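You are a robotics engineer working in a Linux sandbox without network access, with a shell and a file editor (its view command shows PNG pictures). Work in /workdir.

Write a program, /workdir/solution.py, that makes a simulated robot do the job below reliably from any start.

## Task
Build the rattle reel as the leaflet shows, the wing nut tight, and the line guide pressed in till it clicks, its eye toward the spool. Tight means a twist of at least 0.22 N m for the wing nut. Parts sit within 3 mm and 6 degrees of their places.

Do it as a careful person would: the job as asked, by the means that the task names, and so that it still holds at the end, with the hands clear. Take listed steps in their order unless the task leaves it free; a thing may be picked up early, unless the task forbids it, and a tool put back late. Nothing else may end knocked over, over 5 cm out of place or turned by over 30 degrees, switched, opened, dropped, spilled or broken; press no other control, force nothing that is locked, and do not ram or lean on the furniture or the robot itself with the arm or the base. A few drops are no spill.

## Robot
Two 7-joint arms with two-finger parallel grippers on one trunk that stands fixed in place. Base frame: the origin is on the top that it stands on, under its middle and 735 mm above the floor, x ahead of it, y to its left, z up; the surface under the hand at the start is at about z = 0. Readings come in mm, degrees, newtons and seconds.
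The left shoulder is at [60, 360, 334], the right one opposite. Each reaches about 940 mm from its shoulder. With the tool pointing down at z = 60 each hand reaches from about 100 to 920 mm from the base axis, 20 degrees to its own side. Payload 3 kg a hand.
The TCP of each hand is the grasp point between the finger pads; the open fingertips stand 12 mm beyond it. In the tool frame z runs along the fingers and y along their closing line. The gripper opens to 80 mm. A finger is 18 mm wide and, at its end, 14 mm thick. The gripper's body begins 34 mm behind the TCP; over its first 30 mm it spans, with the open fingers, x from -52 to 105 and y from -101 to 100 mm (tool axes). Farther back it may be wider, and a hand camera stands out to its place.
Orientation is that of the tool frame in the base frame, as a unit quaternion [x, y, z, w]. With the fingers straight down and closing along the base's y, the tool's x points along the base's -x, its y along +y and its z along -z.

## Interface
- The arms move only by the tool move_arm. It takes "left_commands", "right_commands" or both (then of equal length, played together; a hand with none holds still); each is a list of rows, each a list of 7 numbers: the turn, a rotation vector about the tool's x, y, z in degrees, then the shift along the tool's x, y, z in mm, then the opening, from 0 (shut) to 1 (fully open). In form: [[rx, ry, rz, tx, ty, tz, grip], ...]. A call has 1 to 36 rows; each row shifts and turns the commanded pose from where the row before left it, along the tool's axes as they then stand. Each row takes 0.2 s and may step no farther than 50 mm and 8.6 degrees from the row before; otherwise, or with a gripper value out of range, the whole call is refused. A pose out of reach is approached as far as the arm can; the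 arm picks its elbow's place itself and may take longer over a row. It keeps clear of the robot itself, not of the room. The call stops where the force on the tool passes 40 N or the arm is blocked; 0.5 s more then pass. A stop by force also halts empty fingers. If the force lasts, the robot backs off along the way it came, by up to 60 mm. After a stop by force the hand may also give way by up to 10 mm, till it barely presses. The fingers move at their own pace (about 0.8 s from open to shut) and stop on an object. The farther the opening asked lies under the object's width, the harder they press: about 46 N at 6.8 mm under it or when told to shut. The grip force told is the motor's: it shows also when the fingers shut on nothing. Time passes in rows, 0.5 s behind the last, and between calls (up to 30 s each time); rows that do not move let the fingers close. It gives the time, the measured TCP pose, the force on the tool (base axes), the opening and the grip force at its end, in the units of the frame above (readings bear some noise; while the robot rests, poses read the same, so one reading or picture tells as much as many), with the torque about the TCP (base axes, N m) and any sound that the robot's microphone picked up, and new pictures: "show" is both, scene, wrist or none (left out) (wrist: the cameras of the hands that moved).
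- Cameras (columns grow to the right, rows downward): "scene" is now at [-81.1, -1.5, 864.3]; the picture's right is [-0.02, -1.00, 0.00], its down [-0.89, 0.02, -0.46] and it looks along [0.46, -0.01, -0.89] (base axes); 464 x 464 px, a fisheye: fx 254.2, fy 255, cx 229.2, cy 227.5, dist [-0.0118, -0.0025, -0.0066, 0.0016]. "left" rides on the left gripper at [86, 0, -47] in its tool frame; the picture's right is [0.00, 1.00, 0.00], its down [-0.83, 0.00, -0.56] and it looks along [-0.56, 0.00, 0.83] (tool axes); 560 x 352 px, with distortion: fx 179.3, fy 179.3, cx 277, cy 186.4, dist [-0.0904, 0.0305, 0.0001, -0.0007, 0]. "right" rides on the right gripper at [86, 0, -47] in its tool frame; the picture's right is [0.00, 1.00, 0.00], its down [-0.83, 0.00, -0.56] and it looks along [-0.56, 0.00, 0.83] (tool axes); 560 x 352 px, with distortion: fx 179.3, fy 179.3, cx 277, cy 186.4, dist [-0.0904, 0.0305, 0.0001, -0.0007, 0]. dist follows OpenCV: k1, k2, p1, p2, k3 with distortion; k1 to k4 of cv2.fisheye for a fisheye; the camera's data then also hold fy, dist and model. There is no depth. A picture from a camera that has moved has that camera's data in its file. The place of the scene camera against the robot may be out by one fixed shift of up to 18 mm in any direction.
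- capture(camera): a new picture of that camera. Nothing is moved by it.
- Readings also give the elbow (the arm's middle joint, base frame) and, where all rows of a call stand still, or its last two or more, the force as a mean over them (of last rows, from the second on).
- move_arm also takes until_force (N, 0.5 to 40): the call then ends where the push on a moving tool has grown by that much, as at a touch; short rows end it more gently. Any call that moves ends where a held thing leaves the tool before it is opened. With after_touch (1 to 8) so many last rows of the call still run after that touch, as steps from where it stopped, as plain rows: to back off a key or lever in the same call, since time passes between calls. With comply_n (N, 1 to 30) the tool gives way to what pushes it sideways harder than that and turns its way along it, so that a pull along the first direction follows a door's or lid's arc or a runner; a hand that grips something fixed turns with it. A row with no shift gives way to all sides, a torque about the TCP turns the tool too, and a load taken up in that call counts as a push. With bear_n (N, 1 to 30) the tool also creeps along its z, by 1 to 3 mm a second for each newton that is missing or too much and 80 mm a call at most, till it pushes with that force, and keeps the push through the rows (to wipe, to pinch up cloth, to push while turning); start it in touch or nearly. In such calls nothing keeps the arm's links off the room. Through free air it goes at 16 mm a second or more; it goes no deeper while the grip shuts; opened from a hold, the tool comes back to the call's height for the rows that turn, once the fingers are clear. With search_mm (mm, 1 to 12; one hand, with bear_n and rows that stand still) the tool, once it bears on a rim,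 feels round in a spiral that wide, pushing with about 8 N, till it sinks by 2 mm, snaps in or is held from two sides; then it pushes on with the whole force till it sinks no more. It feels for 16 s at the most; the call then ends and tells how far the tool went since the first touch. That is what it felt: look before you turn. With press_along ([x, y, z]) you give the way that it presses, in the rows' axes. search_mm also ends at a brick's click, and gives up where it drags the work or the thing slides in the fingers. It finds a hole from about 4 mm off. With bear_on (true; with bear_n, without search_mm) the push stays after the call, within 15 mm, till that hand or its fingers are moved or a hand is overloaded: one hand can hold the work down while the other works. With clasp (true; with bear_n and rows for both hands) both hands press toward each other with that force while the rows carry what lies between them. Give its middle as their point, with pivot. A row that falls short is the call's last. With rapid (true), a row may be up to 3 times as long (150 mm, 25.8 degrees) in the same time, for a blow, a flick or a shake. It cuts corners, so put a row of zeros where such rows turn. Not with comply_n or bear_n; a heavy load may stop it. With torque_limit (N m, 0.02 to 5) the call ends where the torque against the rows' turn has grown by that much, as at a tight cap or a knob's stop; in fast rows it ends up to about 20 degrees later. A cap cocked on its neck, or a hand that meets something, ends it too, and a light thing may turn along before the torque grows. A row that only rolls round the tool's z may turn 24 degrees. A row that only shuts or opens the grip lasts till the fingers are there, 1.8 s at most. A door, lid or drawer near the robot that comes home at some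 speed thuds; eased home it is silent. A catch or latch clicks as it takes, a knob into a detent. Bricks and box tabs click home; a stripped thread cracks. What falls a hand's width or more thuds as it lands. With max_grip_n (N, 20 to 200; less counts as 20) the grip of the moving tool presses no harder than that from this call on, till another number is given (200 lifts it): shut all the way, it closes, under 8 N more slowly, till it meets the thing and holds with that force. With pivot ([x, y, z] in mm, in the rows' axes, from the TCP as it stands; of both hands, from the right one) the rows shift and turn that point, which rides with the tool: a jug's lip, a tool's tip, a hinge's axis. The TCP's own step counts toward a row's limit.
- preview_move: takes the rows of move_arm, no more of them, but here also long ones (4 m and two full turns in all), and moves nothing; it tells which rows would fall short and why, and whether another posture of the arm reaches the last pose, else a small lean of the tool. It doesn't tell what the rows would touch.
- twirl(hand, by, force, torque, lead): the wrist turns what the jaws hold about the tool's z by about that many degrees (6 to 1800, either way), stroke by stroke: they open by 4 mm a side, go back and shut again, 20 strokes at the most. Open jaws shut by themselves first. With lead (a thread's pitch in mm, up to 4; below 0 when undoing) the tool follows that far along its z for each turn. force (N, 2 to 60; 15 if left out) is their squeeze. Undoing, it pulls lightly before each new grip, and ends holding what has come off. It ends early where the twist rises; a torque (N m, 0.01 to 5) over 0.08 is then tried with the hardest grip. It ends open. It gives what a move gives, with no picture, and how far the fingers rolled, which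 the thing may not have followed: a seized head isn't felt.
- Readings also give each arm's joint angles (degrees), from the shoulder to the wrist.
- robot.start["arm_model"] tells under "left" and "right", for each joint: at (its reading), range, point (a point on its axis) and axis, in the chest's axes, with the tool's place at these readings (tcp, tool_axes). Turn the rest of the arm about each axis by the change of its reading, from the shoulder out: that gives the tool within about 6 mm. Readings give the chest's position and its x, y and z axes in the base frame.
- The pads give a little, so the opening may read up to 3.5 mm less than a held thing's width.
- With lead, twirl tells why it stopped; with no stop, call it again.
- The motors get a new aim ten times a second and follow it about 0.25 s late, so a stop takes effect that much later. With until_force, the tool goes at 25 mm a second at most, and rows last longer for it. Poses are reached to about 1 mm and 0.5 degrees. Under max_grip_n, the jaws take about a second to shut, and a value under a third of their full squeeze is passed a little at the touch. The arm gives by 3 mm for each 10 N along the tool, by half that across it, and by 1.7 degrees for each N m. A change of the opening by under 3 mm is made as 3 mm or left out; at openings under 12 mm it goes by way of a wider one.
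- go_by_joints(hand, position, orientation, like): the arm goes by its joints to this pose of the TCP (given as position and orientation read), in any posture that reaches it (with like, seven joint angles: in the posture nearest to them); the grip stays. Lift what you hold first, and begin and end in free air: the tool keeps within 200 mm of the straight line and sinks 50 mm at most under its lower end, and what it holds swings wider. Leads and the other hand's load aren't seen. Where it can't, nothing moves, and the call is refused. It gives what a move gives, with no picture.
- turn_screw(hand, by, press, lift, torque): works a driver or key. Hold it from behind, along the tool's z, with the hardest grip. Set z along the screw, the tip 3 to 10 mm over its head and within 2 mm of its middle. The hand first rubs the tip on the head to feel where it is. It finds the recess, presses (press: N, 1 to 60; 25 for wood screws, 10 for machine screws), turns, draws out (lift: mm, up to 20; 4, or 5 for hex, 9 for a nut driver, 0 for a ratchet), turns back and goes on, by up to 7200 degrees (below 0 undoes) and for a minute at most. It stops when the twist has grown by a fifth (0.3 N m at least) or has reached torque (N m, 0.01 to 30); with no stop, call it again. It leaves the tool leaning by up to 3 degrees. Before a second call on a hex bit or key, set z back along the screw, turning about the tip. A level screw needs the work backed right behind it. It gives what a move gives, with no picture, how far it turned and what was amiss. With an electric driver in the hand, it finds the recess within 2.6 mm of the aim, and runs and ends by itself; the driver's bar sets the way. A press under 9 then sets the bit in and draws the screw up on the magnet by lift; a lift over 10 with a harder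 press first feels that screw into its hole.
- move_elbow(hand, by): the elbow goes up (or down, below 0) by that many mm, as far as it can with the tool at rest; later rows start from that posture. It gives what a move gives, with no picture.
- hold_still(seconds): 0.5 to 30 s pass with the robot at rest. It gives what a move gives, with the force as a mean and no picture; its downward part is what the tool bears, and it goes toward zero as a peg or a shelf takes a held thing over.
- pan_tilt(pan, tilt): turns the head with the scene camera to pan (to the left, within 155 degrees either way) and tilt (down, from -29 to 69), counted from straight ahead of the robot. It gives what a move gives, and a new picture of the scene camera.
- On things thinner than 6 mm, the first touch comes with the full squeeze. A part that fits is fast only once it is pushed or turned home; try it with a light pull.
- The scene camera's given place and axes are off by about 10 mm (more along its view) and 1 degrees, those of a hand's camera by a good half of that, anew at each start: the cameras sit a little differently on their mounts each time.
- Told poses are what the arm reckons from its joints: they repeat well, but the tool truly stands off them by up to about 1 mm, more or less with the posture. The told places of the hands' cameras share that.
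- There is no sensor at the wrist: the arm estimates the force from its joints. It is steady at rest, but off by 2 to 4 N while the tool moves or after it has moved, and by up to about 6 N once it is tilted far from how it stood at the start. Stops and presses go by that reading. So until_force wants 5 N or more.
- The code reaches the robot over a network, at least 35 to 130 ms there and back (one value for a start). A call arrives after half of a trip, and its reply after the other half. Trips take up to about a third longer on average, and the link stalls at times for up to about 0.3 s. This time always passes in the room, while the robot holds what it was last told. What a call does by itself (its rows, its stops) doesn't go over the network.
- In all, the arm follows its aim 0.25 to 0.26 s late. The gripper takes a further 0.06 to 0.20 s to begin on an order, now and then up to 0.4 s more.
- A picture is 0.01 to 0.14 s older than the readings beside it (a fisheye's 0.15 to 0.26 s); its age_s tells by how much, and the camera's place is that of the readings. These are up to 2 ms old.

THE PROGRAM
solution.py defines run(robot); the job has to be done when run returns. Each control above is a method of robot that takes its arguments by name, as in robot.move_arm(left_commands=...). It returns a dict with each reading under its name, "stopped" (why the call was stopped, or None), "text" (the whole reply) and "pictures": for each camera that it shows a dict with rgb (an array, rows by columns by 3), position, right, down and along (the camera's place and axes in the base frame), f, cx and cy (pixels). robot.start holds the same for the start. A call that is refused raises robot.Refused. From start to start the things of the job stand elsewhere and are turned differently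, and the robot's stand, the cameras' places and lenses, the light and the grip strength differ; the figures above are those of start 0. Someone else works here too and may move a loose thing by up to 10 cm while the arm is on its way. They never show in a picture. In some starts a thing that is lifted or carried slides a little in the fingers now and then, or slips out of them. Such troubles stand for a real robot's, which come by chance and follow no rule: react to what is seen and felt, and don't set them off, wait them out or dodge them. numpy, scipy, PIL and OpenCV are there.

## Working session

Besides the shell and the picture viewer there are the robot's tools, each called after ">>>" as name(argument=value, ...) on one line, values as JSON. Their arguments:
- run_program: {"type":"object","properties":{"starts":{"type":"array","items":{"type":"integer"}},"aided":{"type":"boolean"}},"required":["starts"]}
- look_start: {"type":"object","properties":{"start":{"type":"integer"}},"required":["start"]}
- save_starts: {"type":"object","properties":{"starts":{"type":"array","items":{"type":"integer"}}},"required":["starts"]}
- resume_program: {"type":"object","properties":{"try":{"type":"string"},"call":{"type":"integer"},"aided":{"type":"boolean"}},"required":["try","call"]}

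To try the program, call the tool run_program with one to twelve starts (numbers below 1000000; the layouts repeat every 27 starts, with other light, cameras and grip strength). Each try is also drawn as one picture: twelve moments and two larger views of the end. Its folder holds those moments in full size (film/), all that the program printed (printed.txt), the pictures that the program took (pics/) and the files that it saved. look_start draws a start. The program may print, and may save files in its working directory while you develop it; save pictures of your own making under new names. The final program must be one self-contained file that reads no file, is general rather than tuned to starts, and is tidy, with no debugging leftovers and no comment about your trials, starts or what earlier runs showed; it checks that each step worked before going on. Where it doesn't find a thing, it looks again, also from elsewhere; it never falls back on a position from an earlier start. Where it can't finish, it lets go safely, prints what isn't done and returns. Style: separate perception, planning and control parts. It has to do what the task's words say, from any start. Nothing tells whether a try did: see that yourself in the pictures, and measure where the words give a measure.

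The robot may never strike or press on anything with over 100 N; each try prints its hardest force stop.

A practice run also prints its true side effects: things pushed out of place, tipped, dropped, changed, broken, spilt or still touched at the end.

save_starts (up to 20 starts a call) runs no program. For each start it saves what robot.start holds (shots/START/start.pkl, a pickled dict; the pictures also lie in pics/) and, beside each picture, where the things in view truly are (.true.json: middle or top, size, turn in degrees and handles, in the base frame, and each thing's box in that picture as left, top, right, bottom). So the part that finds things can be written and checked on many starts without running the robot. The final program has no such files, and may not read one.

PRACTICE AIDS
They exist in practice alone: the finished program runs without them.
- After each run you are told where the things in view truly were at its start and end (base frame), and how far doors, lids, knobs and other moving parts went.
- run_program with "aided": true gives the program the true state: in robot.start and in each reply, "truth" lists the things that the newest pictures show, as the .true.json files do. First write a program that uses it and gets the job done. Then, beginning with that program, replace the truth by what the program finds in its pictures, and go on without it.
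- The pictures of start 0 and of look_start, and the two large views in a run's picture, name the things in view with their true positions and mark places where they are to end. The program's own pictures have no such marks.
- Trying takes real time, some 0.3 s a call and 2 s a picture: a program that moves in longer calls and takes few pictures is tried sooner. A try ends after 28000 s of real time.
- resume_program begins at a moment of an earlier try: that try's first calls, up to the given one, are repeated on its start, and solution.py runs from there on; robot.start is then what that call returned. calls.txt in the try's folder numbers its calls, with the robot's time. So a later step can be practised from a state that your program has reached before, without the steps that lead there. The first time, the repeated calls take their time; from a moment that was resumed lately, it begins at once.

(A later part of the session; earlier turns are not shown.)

```bash
cd /workdir; cat src/e_plan.py
```

```text
# ======================================================================================
# Planning: room, reach and routes
# ======================================================================================

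class Relief:
    """The height of all that stands on the table, on a 1 mm grid, grown sideways by some margins."""

    MARGINS = (1, 3, 6, 12)
    CORNER, CELLS = np.array([-250.0, -950.0]), np.array([1350, 1600])

    def __init__(self, bodies):
        hulls = [body.pose(hull) for body in bodies for hull in body.shape.hulls]
        hulls.sort(key=lambda hull: hull[:, 2].max())
        levels = [np.zeros(self.CELLS[::-1], np.float32) for _ in self.MARGINS]
        for hull in hulls:
            outline = cv2.convexHull(np.rint((hull[:, :2] - self.CORNER) * 8).astype(np.int32))
            top = max(float(hull[:, 2].max()), 0.0)
            for margin, level in zip(self.MARGINS, levels):
                cv2.fillConvexPoly(level, outline, top, cv2.LINE_8, 3)
                if margin > 1:
                    cv2.polylines(level, [outline], True, top, 2 * margin - 1, cv2.LINE_8, 3)
        self.levels = np.array(levels).reshape(len(levels), -1)

    def rise(self, points, margins=slice(None)):
        """How far a cloud of points (or each of many) must rise to be clear, for each margin; below 0: room to spare."""
        col, row = (np.clip(points[..., k] - self.CORNER[k] + 0.5, 0, self.CELLS[k] - 1).astype(int) for k in (0, 1))
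        return (self.levels[margins].take(row * self.CELLS[0] + col, -1) - points[..., 2]).max(-1)


@functools.lru_cache(maxsize=None)
def palm_points():
    """Points on the hand behind the fingers, with some room to spare."""
    shape = Shape().solid_box((-22, -103, -62), (22, 103, -32)).solid_box((-32, -103, -104), (32, 103, -62))
    shape.solid_box((-56, -19, -90), (-22, 19, -43.5))
    shape.solid_box((-35, -12, -8), (35, 12, 8), Pose([55, 0, -80.5], turn(EY, -21)))
    shape.solid_box((-16, -17, -16), (16, 17, 17), Pose([92.4, 0, -67], turn(EY, -34)))
    points = np.vstack([shape.skin(6.0), Shape().solid_cylinder(52, -180, -104).skin(14.0)])
    return points[shape.distance(points + 2 * EZ) > -1.5]


@functools.lru_cache(maxsize=64)
def finger_points(opening, shut):
    """Points on all that the fingers sweep from the opening to where they shut."""
    shape = Shape()
    for side in (-1, 1):
        inner, outer = side * shut / 2, side * opening / 2
        shape.solid_box((-9, inner, -6.5), (9, outer + side * 14.5, FINGERTIP))
        shape.solid_box((-10.5, inner + side * 8, -14), (10.5, outer + side * 21, -6.5))
        shape.solid_box((-10.5, inner + side * 12, -34), (10.5, outer + side * 26.5, -14))
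    return shape.skin(3.0)


class Chain:
    """An arm's joints: in what posture it holds a pose of the tool, and how hard that is."""

    BOWL = np.array([turn(toward(a), tip) @ -EZ for tip, step in ((0, 360), (30, 60), (60, 36), (90, 30))
                     for a in range(0, 360, step)])
    # Spots on the hand, and how far the robot keeps the wrist and each of them from its own axes.
    SPOTS = np.array([(0, 0, -240), (0, 80, -50), (0, -80, -50), (90, 0, -67), (0, 0, 0)])
    FROM_OTHER_ARM = (225, 192, 130, 130, 122, 120)
    FROM_MAST = (140, 125, 90, 90, 85, 95)

    def __init__(self, start, hand):
        model = start["arm_model"][hand]
        chest = Pose(start["chest position"], np.array(start["chest axes"]).T)
        self.rest, self.limits = np.array(model["at"], float), np.array(model["range"], float).T
        self.points, self.axes = chest(model["point"]), np.array(model["axis"]) @ chest.R.T
        self.tool = chest @ Pose(model["tcp"], np.array(model["tool_axes"]).T)
        self.shoulder = self.points[0]
        self.roll_sense = -np.sign(self.axes[6] @ self.tool.axis)

    def forward(self, joints):
        """Points and axes of the joints, and places and axes of the tool, for rows of joint angles."""
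        R, t = np.tile(np.eye(3), (len(joints), 1, 1)), np.zeros((len(joints), 3))
        points, axes = [], []
        for k in range(7):
            points.append(R @ self.points[k] + t)
            axes.append(R @ self.axes[k])
            spin = Rotation.from_rotvec(axes[k] * (joints[:, [k]] - self.rest[k]), degrees=True).as_matrix()
            R, t = spin @ R, points[k] + np.einsum("nij,nj->ni", spin, t - points[k])
        return np.stack(points, 1), np.stack(axes, 1), R @ self.tool.p + t, R @ self.tool.R

    def postures(self, poses):
        """Joint angles for the poses with the elbow up, and a strain that is infinite out of reach."""
        p, R = np.array([pose.p for pose in poses]), np.array([pose.R for pose in poses])
        joints = np.tile([0.0, 15.0, 0.0, 120.0, 0.0, 45.0, 0.0], (len(poses), 1))
        bearing = np.array([self.bearing(pose) - self.bearing(self.tool) for pose in poses])
        twist = np.array([twist_of(pose.R) - twist_of(self.tool.R) for pose in poses])
        joints[:, 0] = self.rest[0] + self.axes[0, 2] * bearing
        joints[:, 6] = self.rest[6] + self.roll_sense * (twist - bearing)
        for _ in range(25):
            points, axes, at, facing = self.forward(joints)
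            miss = np.c_[p - at, 300 * Rotation.from_matrix(R @ facing.transpose(0, 2, 1)).as_rotvec()]
            J = np.concatenate([np.cross(axes, at[:, None] - points), 300 * axes], 2) * [[1], [1], [0], *[[1]] * 4]
            pull = np.linalg.solve(J.transpose(0, 2, 1) @ J + 150 * np.eye(6), miss[:, :, None])
            joints += np.clip(np.degrees(J @ pull)[:, :, 0], -20, 20)
            joints[:, 3] = joints[:, 3].clip(30, 185)
        middle = self.limits.mean(0)
        joints[:, 6] = middle[6] + wrap(joints[:, 6] - middle[6])
        room = np.minimum(joints - self.limits[0], self.limits[1] - joints)
        room[:, 3] = np.minimum(room[:, 3] + 1, joints[:, 3] - 38)
        strain = 1.5 * (np.maximum(1 - room / [20, 20, 20, 14, 60, 20, 60], 0) ** 2).sum(1)
        spots = np.concatenate([points[:, [5]], p[:, None] + np.einsum("nij,kj->nki", R, self.SPOTS)], 1)
        for centre, needs in ((self.shoulder * [1, -1, 0], self.FROM_OTHER_ARM), (0 * EZ, self.FROM_MAST)):
            gaps = np.linalg.norm((spots - centre)[:, :, :2], axis=2)
            strain += (np.maximum(needs - gaps + 12, 0).max(1) / 16) ** 2
        return joints, np.where((np.linalg.norm(miss, axis=1) < 3) & (room.min(1) > 2), strain, np.inf)

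    def bearing(self, pose):
        return heading_of(pose([0, 0, -210]) - self.shoulder)

    def link_points(self, joints, swivels=(0,)):
        """For each posture, points on the underside of the wrist and the forearm, swivelled about the tool's axis."""
        points, axes, _, _ = self.forward(joints)
        wrist, flange, up, across = points[:, 5], points[:, 6], self.roll_sense * axes[:, 4], axes[:, 5]
        head = flange + axes[:, 6] * ((wrist - flange) * axes[:, 6]).sum(1, keepdims=True)
        balls = [(head, 60), (wrist + 220 * up, 60), (wrist + 290 * up, 60), (points[:, 3], 70)]
        for swivel in swivels:
            spin = Rotation.from_rotvec(swivel * axes[:, 6], degrees=True)
            balls += [(head + spin.apply(wrist - head + along * up - aside * across), 54)
                      for along, aside in ((0, -5), (0, 40), (0, 85), (70, 80), (140, 55))]
        return np.concatenate([centre[:, None] + r * self.BOWL for centre, r in balls], 1)

    def link_cost(self, joints, relief):
        """What it costs that the links are near to things; the arm picks its swivel itself."""
        upright_rise, any_rise = (relief.rise(self.link_points(joints, swivels), -1) for swivels in ((0,), (-50, -25, 25, 50)))
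        return np.where(upright_rise > -5, np.inf, 7 * np.clip(any_rise / 15 + 0.7, 0, 1))


def twist_of(R):
    """The heading of a tool, once it is swung back to point straight down."""
    return heading_of(turn_between(R[:, 2], -EZ) @ -R[:, 0])


def sweep(chain, start, goal, roll):
    """Poses from start to goal, turning the way round in which the last joint rolls by about roll."""
    wanted = chain.roll_sense * roll + chain.bearing(goal) - chain.bearing(start)
    first = twist_of(start.R)
    twist = wanted + wrap(twist_of(goal.R) - first - wanted)
    swings = [Rotation.from_matrix(turn_between(-EZ, pose.axis)).as_rotvec() for pose in (start, goal)]
    count = 1 + int(max(np.linalg.norm(goal.p - start.p) / 42, abs(twist) / 7.5,
                        np.degrees(np.linalg.norm(swings[1] - swings[0])) / 7.5))
    return [Pose(start.p + t * (goal.p - start.p),
                 Rotation.from_rotvec((1 - t) * swings[0] + t * swings[1]).as_matrix() @ tool_down(first + t * twist))
            for t in np.arange(1, count + 1) / count]


def routes(chain, joints, start, goal, cloud, relief, floor, hubs):
    """Ways from start to goal that go up, across and down, clear of everything; the shortest first.

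    None of them folds the elbow to its end: the arm gets round that by postures which it can't leave.
    """
    first_fold = chain.postures([start])[0][0, 3]
    for hub in [None, *hubs]:
        stops = [goal]
        if hub is not None:
            halfway = sweep(chain, start, goal, chain.postures([goal])[0][0, 6] - joints[6])
            stops.insert(0, Pose([*hub[:2], max(start.p[2], goal.p[2])], tool_down(twist_of(halfway[len(halfway) // 2].R))))
        way, roll = [start], joints[6]
        for stop, posture in zip(stops, chain.postures(stops)[0]):
            way += sweep(chain, way[-1], stop, posture[6] - roll)
            roll = posture[6]
        links, points = chain.link_points(chain.postures(way)[0], (-50, 0, 50)), np.array([pose(cloud) for pose in way])
        rises = [relief.rise(points, -1) + 10, floor - points[:, :, 2].min(1), relief.rise(links, -1) + 15]
        heights = maximum_filter1d([pose.p[2] for pose in way] + np.max(rises, 0), 3)
        ends = np.linspace(max(start.p[2], heights[0]), max(goal.p[2], heights[-1]), len(way))
        level = np.maximum(ends, np.minimum(np.maximum.accumulate(heights), np.maximum.accumulate(heights[::-1])[::-1]))
        way = [Pose([*pose.p[:2], z], pose.R) for pose, z in zip(way, level)] + [goal]
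        if level.max() < 460 and chain.postures(way)[0][:, 3].max() < max(chain.limits[1, 3], first_fold + 1):
            yield way


# ======================================================================================
# Planning: grips
# ======================================================================================

class Hold(NamedTuple):
    """Where a part is pinched to be fitted."""

    width: float            # between the pads
    height: float           # of the pinch on the part's axis
    depth: float            # of the pinch along the fingers, from the TCP
    first: float = 0.0      # a heading of the tool, in the part's frame, that it can be pinched from
    period: int = 15        # of these headings
    shallow: float = 2.0    # by how much the pinch may be nearer to the fingertips


# The hubs of the halves have facets, and turn in the fingers unless they are pinched on two of them.
HOLDS = {
    "spacer": Hold(24, 7, 7),
    "bushing": Hold(12.5, 60, 4),
    "red half": Hold(22, 38.5, 6, 7.5),
    "bell": Hold(14, 10.5, 7),
    "rung": Hold(9.9, 45, 6),
    "cream half": Hold(26, 20, 6.5, 7.5),
    "washer": Hold(26, 1.5, 7.5, shallow=4.3),
    "wing nut": Hold(17.8, 5.8, 8, 0, 180),
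    "guide": Hold(12.6, 33, 5),
}
# Other pinches, the best first: the spot, the width, and the axis of the part along which the fingers close.
PINCHES = {
    "spacer": [((0, 0, 6), 24, 0), ((0, 0, 6), 12, 2)],
    "bushing": [((0, 0, z), 12.5, 0) for z in (48, 34, 60, 14)],
    "bell": [((0, 0, 9), 15, 0), ((0, 0, 5), 16, 0), ((0, 0, 8.9), 17.8, 2)],
    "rung": [((0, 0, z), 9.9, 0) for z in (36, 26, 45, 10)],
    "wing nut": [((0, 0, 14.1), 40.7, 0), ((0, 0, 5.8), 17.8, 1), ((14, 0, 14.5), 3.8, 1), ((-14, 0, 14.5), 3.8, 1)],
    "guide": [((0, 0, z), 12.6, closing) for z in (33, 22) for closing in (0, 1)],
}
LEANS = (0, 10, -10, 20, -20, 31, -31, 43, -43, 54, -54, 66, -66)
ROOM_TO_TAKE, ROOM_TO_LEAVE = 14.0, 8.0
EASY_ENOUGH, TOO_HARD = 8.0, 28.0
SPOOL_ROOM = 122.0


class Grip(NamedTuple):
    """The tool and the middle of the pinch, in the frame of the part that is held."""

    pose: Pose
    pinch: np.ndarray
    width: float
    cost: float = 0.0


class Goal(NamedTuple):
    """The poses in which a part may be put down, each with a cost."""

    seats: list
    costs: list
    fall: float = 0.0       # how far above the seat it may be let go
    fall_cost: float = 0.1  # for each mm of that


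class Transfer(NamedTuple):
    """One way to take a part to its goal."""

    hand: str
    grip: Grip
    seat: Pose
    fall: float
    cost: float


@functools.lru_cache(maxsize=None)
def fitting_grips(name):
    """All grips by the part's hold in which only the pads touch it."""
    hold, grips = HOLDS[name], []
    hand = np.vstack([finger_points(hold.width + ROOM_TO_TAKE, hold.width + 3.6), palm_points()])
    for lean, side, shallow in itertools.product(LEANS, (0, 2.5, -2.5, 4.5, -4.5, 6, -6), (0, hold.shallow)):
        clear = {}
        for heading in np.arange(hold.first, 360, hold.period):
            R = tool_down(heading, lean)
            pose = Pose(hold.height * EZ - R @ [side, 0, hold.depth + shallow], R)
            alike = heading % PERIODS.get(name, hold.period)
            if alike not in clear:
                clear[alike] = SHAPES[name].distance(pose(hand)).min() > 1.45
            if clear[alike]:
                grips.append(Grip(pose, hold.height * EZ, hold.width, abs(lean) / 25 + (side / 4) ** 2 + 0.3 * shallow))
    return grips


def rough_grips(part, ground):
    """Grips of a part as it lies, as deep as the ground lets the fingers go: enough to shift it or stand it up."""
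    grips = []
    for rank, (spot, width, closing) in enumerate(PINCHES.get(part.name, ())):
        across, pinch = part.pose.R[:, closing], part.pose(spot)
        hand = np.vstack([finger_points(width + ROOM_TO_TAKE, width + 5), palm_points()])
        for way, lean, side in itertools.product((90, -90), LEANS[:9], (0, 3, -3, 4.5, -4.5, 6, -6)):
            R = tool_down(heading_of(across) + way, lean)
            below = pinch[2] - ground - 1.0 - (9 * abs(R[2, 0]) + side * R[2, 0])
            depth = max(FINGERTIP + below / R[2, 2], 4.0)
            tool = Pose(pinch - R @ [side, 0, depth], R)
            if abs(across[2]) < 0.4 and depth < 9.7 and part.distance(tool(hand)).min() > 1.0:
                cost = 2 + 0.7 * rank + abs(lean) / 40 + (side / 5) ** 2 + max(depth - 6.5, 0) ** 2 / 1.5
                grips.append(Grip(part.pose.inverse() @ tool, np.array(spot, float), width, cost))
    return grips


def room_cost(relief, tool, fingers, fall, fall_cost):
    """What it costs to have the hand so near to things, and how far it is best raised for that."""
    if tool.axis[2] > -0.38 or abs(tool.R[2, 1]) > 0.45:
        return np.inf, 0.0
    rise = np.maximum(relief.rise(tool(fingers))[:3, None] + 0.9, relief.rise(tool(palm_points()))[1:] + 0.5).clip(0)
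    cost = np.where(rise <= fall, np.add.outer([1.5, 0.3, 0.0], [1.0, 0.25, 0.0]) + fall_cost * rise, np.inf)
    return cost.min() + 4 * abs(tool.R[2, 1]), rise.ravel()[cost.argmin()]


def efforts(grips, frames, arms, relief, room, fall=0.0, fall_cost=0.0):
    """For each grip on a part in each frame: the tool's axes, each arm's cost, and the fall."""
    tools = [frame @ grip.pose for grip in grips for frame in frames]
    axes = np.array([tool.R.ravel() for tool in tools])
    widths = np.repeat([grip.width for grip in grips], len(frames))

    def groups(*columns):
        return np.unique(np.rint(np.c_[columns] + 0.123), axis=0, return_index=True, return_inverse=True)[1:]

    firsts, group = groups(20 * axes, [3 * tool.p for tool in tools], widths)
    near, falls = np.array([room_cost(relief, tools[k], finger_points(widths[k] + room, widths[k]), fall, fall_cost)
                            for k in firsts])[group.ravel()].T
    costs, usable = np.tile(near, (len(arms), 1)), np.flatnonzero(np.isfinite(near))
    if len(usable):
        firsts, group = groups(20 * axes[usable], [frames[k % len(frames)].p for k in usable])
        poses = [tools[k].shifted(height * EZ) for height in (0, 90) for k in usable[firsts]]
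        for cost, arm in zip(costs, arms):
            joints, strain = arm.chain.postures(poses)
            ease = (2 * strain + np.abs(joints[:, 6] - arm.joints[6]) / 500).reshape(2, -1).max(0)
            cost[usable] += (ease + arm.chain.link_cost(joints[:len(firsts)], relief))[group.ravel()]
    shape = (len(grips), len(frames))
    return axes.reshape(*shape, 9), costs.reshape(-1, *shape), falls.reshape(shape)


class Choices:
    """The ways to take a part to a goal, ranked by the room for the hand and the ease of the arm."""

    def __init__(self, part, goal, scene, arms, grips, most=None, held=False):
        """most limits the grips that are tried at the goal; held says that the part is in the hand already."""
        self.part, self.goal, self.arms = part, goal, arms
        relief = Relief(scene.solids(without=part))
        self.pick_axes, picks, _ = efforts(grips, [part.pose], arms, relief, ROOM_TO_TAKE)
        picks = picks[:, :, 0] + np.add.outer([0.6 * arm.parked for arm in arms], [grip.cost for grip in grips])
        picks = np.zeros_like(picks) if held else picks
        kept = np.argsort(picks.min(0))[:max((picks.min(0) < TOO_HARD).sum(), 1)]
        if most:
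            kinds = np.c_[8 * self.pick_axes[kept, 0], [grips[k].width / 10 for k in kept]]
            firsts = np.unique(np.rint(kinds), axis=0, return_index=True)[1]
            kept = kept[np.sort(firsts)][:most]
        self.grips, self.picks, self.pick_axes = [grips[k] for k in kept], picks[:, kept], self.pick_axes[kept, 0]
        self.place_axes, self.places, self.falls = efforts(self.grips, goal.seats, arms, relief, ROOM_TO_LEAVE,
                                                           goal.fall, goal.fall_cost)
        self.places += goal.costs

    def best(self):
        total = self.picks[:, :, None] + self.places
        a, g, s = np.unravel_index(total.argmin(), total.shape)
        if total[a, g, s] < TOO_HARD:
            return Transfer(self.arms[a].hand, self.grips[g], self.goal.seats[s], self.falls[g, s], total[a, g, s])
        return None

    def reject(self, transfer, placing):
        """Rules out the pick or the placing of this transfer, and makes those like it dearer."""
        frame, axes, costs = ((transfer.seat, self.place_axes, self.places) if placing else
                              (self.part.pose, self.pick_axes, self.picks))
        gaps = np.degrees(np.linalg.norm(axes - (frame.R @ transfer.grip.pose.R).ravel(), axis=-1)) / np.sqrt(2)
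        costs[[arm.hand for arm in self.arms].index(transfer.hand)] += np.where(gaps < 3, np.inf, 3 * np.exp(-(gaps / 40) ** 2))

    def avoid(self, seat):
        """Makes this seat, and those like it, dearer."""
        for k, other in enumerate(self.goal.seats):
            gap = np.linalg.norm(other.p - seat.p) / 40 + np.linalg.norm(other.R - seat.R)
            self.places[:, :, k] += np.inf if other is seat else 2 * np.exp(-gap ** 2)


def free_spots(part, scene, arms, count):
    """Level places on the board with room round them, within easy reach of both arms."""
    relief = Relief(scene.solids(without=part))
    spots = scene.board.pose(grid(120, 10, (2 * EX, EY)))
    spots[:, 2] = scene.ground(spots)
    foot = np.hypot(*part.shape.corners[:, :2].T).max()
    round_about = np.array([r * toward(a) for r in np.linspace(0, 1, 6) for a in range(0, 360, 20)])
    spots = np.array([spot for spot in spots
                      if np.linalg.norm(spot - part.middle) > 40 and spot[2] < BOARD_TOP + 3
                      and np.linalg.norm((spot - scene.axle)[:2]) > SPOOL_ROOM
                      and np.ptp(scene.ground(spot + 0.9 * foot * round_about)) < 1
                      and relief.rise(spot + (part.shape.radius + 12) * round_about)[2] < 1]).reshape(-1, 3)
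    if not len(spots):
        return []
    costs = np.array([max(relief.rise(spot + 110 * round_about)[0] - 35, 0) / 60 for spot in spots])
    for other in scene.loose:
        costs += 0.5 * (other is not part) * (np.linalg.norm(spots - other.middle, axis=1) < 55 + other.shape.radius)
    for arm in arms:
        poses = [Pose(spot + 70 * EZ, tool_down(heading_of(spot - arm.chain.shoulder))) for spot in spots]
        costs += np.minimum(arm.chain.postures(poses)[1], 3)
    chosen = []
    for spot in spots[np.argsort(costs)]:
        if len(chosen) < count and all(np.linalg.norm(spot - other) > 55 for other in chosen):
            chosen.append(spot)
    return chosen


def goal_aside(part, scene, arms):
    """Places to put a part down for a new grip: on its foot, or tipped so little that it drops onto it."""
    stances, fall = [(np.eye(3), 0.0)], 3.0
    if part.pose.tilt > 45 and part.name in LYING:
        stances.append((LYING[part.name], 11.0))
        if part.shape.middle[2] < 12:
            stances, fall = stances + [(turn(EX, tilt), (tilt / 26) ** 3) for tilt in (12, 26, 36)], 36.0
    spots = free_spots(part, scene, arms, 5)
    stances = [(turn(EZ, yaw) @ R, cost) for R, cost in stances for yaw in range(0, 360, 30)]
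    return Goal([resting(part.shape, spot, R) for spot in spots for R, _ in stances],
                [0.15 * k + cost for k in range(len(spots)) for _, cost in stances], fall, fall_cost=0.1)


def landed(part, seat):
    """The pose in which a part comes to rest that is let go in this seat."""
    return seat if seat.tilt > 45 else upright([*seat.p[:2], part.at(seat).lowest], seat.yaw)


def hard_to_take(part, scene, arms):
    """Whether a hand will have trouble with the part where it lies, once the spool stands on the axle."""
    spool = Body(Shape().solid_cylinder(DISC_RADIUS, 0, AXLE_TOP), Pose(scene.axle))
    relief = Relief([spool, *(body for body in scene.solids(without=part) if body.name != "red half")])
    grips = fitting_grips(part.name)
    costs = efforts(grips, [part.pose], arms, relief, ROOM_TO_TAKE)[1][:, :, 0] + [grip.cost for grip in grips]
    return part.pose.tilt > 45 or costs.min() > 4.0


def choices_aside(part, scene, arms):
    """The ways to put a loose part aside, by any grip; None if there is no room."""
    goal = goal_aside(part, scene, arms)
    grips = fitting_grips(part.name) + rough_grips(part, scene.ground(part.middle[None])[0])
    return Choices(part, goal, scene, arms, grips, most=40) if goal.seats else None


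def plan(part, goal, scene, arms, detours=2, shortcut=True):
    """Choices that take the part to the goal, or else aside to where it can be taken from; or None."""
    direct = Choices(part, goal, scene, arms, fitting_grips(part.name))
    best = direct.best() if shortcut else None
    if not detours or best and best.cost < EASY_ENOUGH:
        return direct if best else None
    aside, start = choices_aside(part, scene, arms), part.pose
    if aside:
        for _ in range(6):
            transfer = aside.best()
            if transfer is None or best and transfer.cost > best.cost - 2:
                break
            part.pose = landed(part, transfer.seat)
            onward = plan(part, goal, scene, arms, detours - 1 if part.pose.tilt > 45 else 0)
            part.pose = start
            if onward:
                return aside
            aside.avoid(transfer.seat)
    return direct if best else None


def screwing_poses(nut, arms):
    """Arms and poses of their tools square on the nut, the easiest first."""
    hold = HOLDS["wing nut"]
    poses = [Pose(nut.pose.p + (hold.height + hold.depth) * EZ, tool_down(nut.pose.yaw + side)) for side in (0, 180)]
    ranked = [(strain + abs(joints[6] - arm.chain.limits[:, 6].mean() - 40 * arm.chain.roll_sense) / 50, arm, pose)
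              for arm in arms for pose, joints, strain in zip(poses, *arm.chain.postures(poses))]
    return [(arm, pose) for cost, arm, pose in sorted(ranked, key=lambda item: item[0]) if cost < TOO_HARD]


def viewpoints(place, arms, relief, heights=(70, 130), leans=(-35, -15, 10), ahead=0):
    """Arms and poses of their tools for a look at the place, the easiest first."""
    poses = [Pose(place + height * EZ + ahead * toward(heading), tool_down(heading, lean))
             for height in heights for heading in range(0, 360, 30) for lean in leans]
    poses = [pose for pose in poses
             if max(relief.rise(pose(points), -1) for points in (palm_points(), finger_points(40, 40))) < -8]
    ranked = [(strain + 0.5 * arm.parked + pose.p[2] / 200 + abs(joints[6] - arm.joints[6]) / 400, arm, pose)
              for arm in arms if poses for pose, joints, strain in zip(poses, *arm.chain.postures(poses))]
    return [(arm, pose) for cost, arm, pose in sorted(ranked, key=lambda item: item[0]) if cost < 5]
```

```bash
cd /workdir; cat src/f_control.py
```

```text
# ======================================================================================
# Control
# ======================================================================================

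class Stuck(Exception):
    """A step that the robot can't do."""


class Mishap(Exception):
    """Something that went wrong, which a new try may put right."""


class Arm:
    """One arm: its readings, the pose that it was last told, and its camera."""

    TIGHT = 0.55  # N m as read; the reading may be 0.2 over the true twist

    def __init__(self, robot, hand):
        self.robot, self.hand = robot, hand
        self.mount, self.chain = Mount(), Chain(robot.start, hand)
        self.held, self.grip, self.parked, self.clicked = None, None, False, False
        self.offset = np.zeros(3)
        self.read(robot.start)
        self.aim = self.pose
        self.opening = FULL_OPENING if self.width > 75 else self.width

    def read(self, reply):
        def reading(name):
            return np.array(reply[f"{self.hand}_{name}"], float)

        self.reply = reply
        self.pose = Pose(reading("position") + self.offset, Rotation.from_quat(reading("orientation")).as_matrix())
        self.width = float(reading("width"))
        self.force, self.torque = reading("wrist_force"), reading("wrist_torque")
        self.joints = reading("joint angles")
        self.clicked |= any(sound in str(reply.get("heard")) for sound in ("click", "snap"))

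    def rows_through(self, poses, step=48.0, swing=8.4):
        """Rows that lead from the aim through the poses, each with the aim that it leaves."""
        rows, start = [], self.aim
        for goal in poses:
            spin = Rotation.from_matrix(start.R.T @ goal.R).as_rotvec(degrees=True)
            count = int(max(np.linalg.norm(goal.p - start.p) / step, np.linalg.norm(spin) / swing)) + 1
            shift, R = (goal.p - start.p) / count, Rotation.from_rotvec(spin / count, degrees=True).as_matrix()
            for _ in range(count):
                row = [*(spin / count), *(shift @ start.R), self.opening / FULL_OPENING]
                start = Pose(start.p + shift, start.R @ R)
                rows.append(([float(x) for x in row], start))
        return rows

    def send(self, rows, **options):
        self.read(self.robot.move_arm(**{f"{self.hand}_commands": rows}, **options))
        return not self.reply["stopped"] and "out of reach" not in self.reply["text"]

    def move(self, poses, step=48.0, swing=8.4, **options):
        """Goes through the poses; tells whether the arm got to the end."""
        rows = self.rows_through(poses, step, swing)
        for first in range(0, len(rows), 36):
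            chunk = rows[first:first + 36]
            before, self.aim = self.aim, chunk[-1][1]
            if not self.send([row for row, _ in chunk], **options):
                self.resume_from_stop(before)
                return False
            self.follow_reading()
        return True

    def resume_from_stop(self, before):
        if "row's line" in (self.reply["stopped"] or "") and np.allclose(before.R, self.aim.R, atol=1e-3):
            way = unit(self.aim.p - before.p)
            self.aim = self.aim.shifted(way * (way @ (self.pose.p - self.aim.p)))
            if np.linalg.norm(self.aim.p - self.pose.p) < 2.0:
                return
        self.aim = self.pose

    def follow_reading(self):
        """Draws the reckoned aim toward the reading: in free air the arm keeps that close to it."""
        spin = Rotation.from_matrix(self.pose.R @ self.aim.R.T).as_rotvec()
        gap = self.pose.p - self.aim.p
        if np.linalg.norm(self.force) < 6.0:
            self.aim = Pose(self.pose.p - np.clip(0.7 * gap, -0.45, 0.45),
                            Rotation.from_rotvec(0.25 * spin).as_matrix() @ self.aim.R)

    def can_follow(self, poses):
        stride = len(poses) // 16 + 1
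        poses = poses[:2] + poses[2:-3:stride] + poses[2:][-3:]
        rows = [row for row, _ in self.rows_through(poses, step=600.0, swing=90.0)]
        try:
            return "fall short" not in self.robot.preview_move(**{f"{self.hand}_commands": rows})["text"]
        except self.robot.Refused:
            return False

    def unwind(self, goal):
        """Gets out of a cramped posture: high up by any way, and from there to the goal joint by joint."""
        up = self.aim.shifted(max(190 - self.aim.p[2], 0) * EZ)
        out = unit((up.p - self.chain.shoulder) * [1, 1, 0])
        for z, reach in itertools.product((340, 280, 240), (0, 50, 100)):
            way = [up, Pose([*(up.p + reach * out)[:2], max(z, up.p[2])], up.R)]
            if self.can_follow(way) and self.move(way):
                self.read(self.robot.go_by_joints(
                    hand=self.hand, position=goal.p.tolist(), like=self.chain.postures([goal])[0][0].tolist(),
                    orientation=Rotation.from_matrix(goal.R).as_quat().tolist()))
                self.aim = self.pose
                return not self.reply["stopped"]
        return False

    def still_row(self):
        return [0.0] * 6 + [self.opening / FULL_OPENING]

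    def set_opening(self, opening, **options):
        self.opening = float(np.clip(opening, 0, FULL_OPENING))
        self.send([self.still_row()] * 2, **options)

    def rise(self, by, step=5.0):
        """Goes straight up, slowly at first."""
        slow = [self.aim.shifted(k * EZ) for k in (4, 8, 12) if k < by]
        return self.move([*slow, self.aim.shifted(by * EZ)], step=step)

    def lower(self, goal, rims=(), end=0.0):
        """Feels its way down to end mm over the goal, slowest near the rims; gives how far it fell short."""
        heights = [max(self.aim.p[2] - goal.p[2], end + 0.1)]
        while heights[-1] > end:
            near = min(abs(heights[-1] - 1 - rim) for rim in (*rims, 0)) < 4
            heights.append(max(heights[-1] - (1.5 if near else 4.5), end))
        self.move([goal.shifted(height * EZ) for height in heights[1:]], until_force=8)
        return self.pose.p[2] - goal.p[2] - end

    def take(self, part, grip):
        """Comes down on the part from right above it, pinches it and lifts it; tells whether it has it."""
        pick, self.clicked = part.pose @ grip.pose, False
        self.move([pick.shifted((part.highest + 18 - pick.p[2]) * EZ)])
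        if self.lower(pick) < 2.5 and self.pinch(part, grip):
            out = part.pose.axis if part.pose.tilt < 45 else EZ
            self.move([self.aim.shifted(10 * out), self.aim.shifted(10 * out + 16 * EZ)], step=5.0)
            return True
        self.rise(part.highest + 30 - self.aim.p[2], 10.0)
        return False

    def pinch(self, part, grip):
        """Shuts the fingers on the part, and opens them again unless they find its width; tells which."""
        pose = self.pose.inverse() @ part.pose
        self.set_opening(0)
        if -4.5 < self.width - grip.width < 3.5 and self.width > 1.0:
            self.held = part.at(pose.shifted(-pose(grip.pinch)[1] * EY))
            self.grip = grip._replace(width=self.width)
            return True
        self.set_opening(max(grip.width, self.width) + ROOM_TO_TAKE)
        return False

    def holds(self):
        return self.width > max(self.grip.width - 5.0, 1.0)

    def let_go(self):
        self.set_opening(self.grip.width + 1 + ROOM_TO_LEAVE)
        self.held = None

    def height_over(self, seat):
        """How far the held part is over its seat."""
        return self.pose(self.held.pose.p)[2] - seat.p[2]

    def insert(self, seat, rims, end, snug):
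        """Lowers the held part over its rims, pecking about where it meets one; tells whether it is in.

        The pecks go farthest along the pads, where the part may have slid unseen. A snug part may bind
        as soon as it enters its second rim, and would then pull out what it sits on.
        """
        place, deep = seat @ self.held.pose.inverse(), rims[1] - 0.8 if snug else rims[-1] - 4.0
        frame = turn(EZ, twist_of(place.R))
        shifts = [r * toward(a + first) for r, first in ((0.9, 0), (1.7, 30)) for a in (0, 180, 60, 240, 120, 300)]
        shifts += [side * r * EX for r in (2.6, 3.8, 5.0) for side in (1, -1)]
        self.move([place.shifted((rims[0] + 4) * EZ)], step=4.0)
        self.lower(place, rims, end)
        for shift in [*shifts, None]:
            height = self.height_over(seat)
            caught = height < rims[0] - 4.0 and (shift is None or np.linalg.norm(shift) > 2)
            if not self.holds() or not self.reply["stopped"] or height < max(end + 1.0, deep) or caught:
                return self.holds()
            if shift is not None:
                peck = place.shifted(frame @ shift)
                self.move([Pose([*p[:2], self.pose.p[2] + 3], place.R) for p in (self.aim.p, peck.p)])
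                self.lower(peck, rims, end)
        return False

    def press(self, place, forces):
        """Presses down past the place, each time harder, till something clicks; tells whether it did."""
        for force in forces:
            if not self.clicked:
                self.move([place.shifted(-22 * EZ)], step=1.5, until_force=force)
        return self.clicked

    def roll(self, by, rest=0, **options):
        """Turns the tool clockwise about its own axis, and rests for some rows; gives how far it got."""
        before, count = twist_of(self.pose.R), int(np.ceil(by / 12))
        self.send([[0, 0, by / count, 0, 0, 0, self.opening / FULL_OPENING]] * count + [self.still_row()] * rest, **options)
        self.aim = self.pose
        return by / 2 + wrap(before - twist_of(self.pose.R) - by / 2)

    def stroke(self, **options):
        """Turns the pinched nut as far as the wrist has room, in small steps once it resists; gives (tight, how far)."""
        room = max(self.chain.roll_sense * (self.joints[6] - self.chain.limits[:, 6].mean()) + 75, 5.0)
        turned = self.roll(room, torque_limit=0.25, **options)
        for _ in range(40):
            if (self.torque[2] > 0.2 or self.reply["stopped"]) and turned < room + 50:
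                turned += self.roll(3, rest=3)
                if self.torque[2] > self.TIGHT:
                    return True, turned
            elif turned < room - 3:
                turned += self.roll(room - turned, torque_limit=0.25)
        return False, turned

    def screw_down(self, grasp, depth):
        """Turns a wing nut down by up to that depth, from this pose of the tool on it; gives (tight, how far)."""
        tight, total, start = False, 0.0, grasp.shifted(EZ)
        if self.lower(start) > 2.5:
            return tight, total
        for stroke in range(20):
            self.move([start])
            self.set_opening(0)
            pinched = self.width > 12
            if pinched:
                tight, turned = self.stroke(**({"bear_n": 5} if stroke in (0, 1, 14) else {}))
                total += turned
            self.set_opening(50)
            self.aim = self.pose
            if tight or not pinched:
                break
            over = Pose(grasp.p + (1 - min(total * PITCH / 360, depth)) * EZ, tool_down(twist_of(self.pose.R)))
            start = over @ Pose(R=turn(EZ, -180))
            self.move([over, over @ Pose(R=turn(EZ, -90)), start])
        return tight, total

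    def look(self):
        self.send([self.still_row()], show="wrist")
        view = View(self.reply["pictures"][self.hand], self.mount, self.pose.shifted(-self.offset), self.width)
        view.drift = self.offset.copy()
        return view

    def correct(self, offset):
        """Takes note of how far the tool truly stands off its told place."""
        self.pose, self.aim = self.pose.shifted(offset - self.offset), self.aim.shifted(offset - self.offset)
        self.offset = offset.copy()

    def load(self):
        return [] if self.held is None else [self.held.at(self.pose @ self.held.pose)]

    def cloud(self):
        """Points on the hand and on what it holds, in the tool's frame."""
        held = [] if self.held is None else [self.held.pose(self.held.shape.skin(4.0))]
        opening = round(max(self.width, self.opening))
        return np.vstack([palm_points(), finger_points(opening, opening), *held])


class Rig:
    """Both arms, moved round the things of the scene; one is parked while the other works."""

    PARKS = {"left": (-15.0, 380.0, 430.0), "right": (-85.0, 520.0, 380.0)}
    CRUISE = 85.0

    def __init__(self, robot, scene):
        self.scene = scene
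        self.arms = {hand: Arm(robot, hand) for hand in HANDS}

    def travel(self, arm, goal, then=(), floor=CRUISE):
        """Takes the hand to the goal by a clear way, if it can then go on; tells whether it got there."""
        for other in self.arms.values():
            if other is not arm and not other.parked:
                self.park(other)
        return self.drive(arm, goal, then, floor)

    def ways(self, arm, start, joints, goal, cloud, floor=CRUISE):
        hubs = [self.scene.board.pose([x, 0, 0]) for x in (0, 200)] + [arm.chain.shoulder + 430 * EX]
        return routes(arm.chain, joints, start, goal, cloud, Relief(self.scene.solids()), floor, hubs)

    def drive(self, arm, goal, then, floor):
        for way in self.ways(arm, arm.aim, arm.joints, goal, arm.cloud(), floor):
            if arm.can_follow(way + list(then)):
                arm.parked = False
                return arm.move(way)
        return False

    def can_carry(self, arm, pick, above, place):
        """Whether the arm, which stands over the pick, can go on from there to the place."""
        ways = self.ways(arm, pick, arm.joints, above, arm.cloud(), self.CRUISE + 50)
        return any(arm.can_follow([pick, *way, place]) for way in ways)

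    def look(self, arm, focus):
        """A picture from the hand, whose place is put right by the board and the bracket in it."""
        view = arm.look()
        self.scene.register(view, focus, arm.load())
        arm.correct(view.drift)
        return view

    def park(self, arm):
        bearing, radius, z = self.PARKS[arm.hand]
        place = arm.chain.shoulder + radius * toward(bearing)
        rest = Pose([*place[:2], z], tool_down(bearing))
        arm.parked = self.drive(arm, rest, (), 150.0) or arm.unwind(rest)
        if not arm.parked:
            raise Stuck(f"the {arm.hand} arm can't get out of the way")
```

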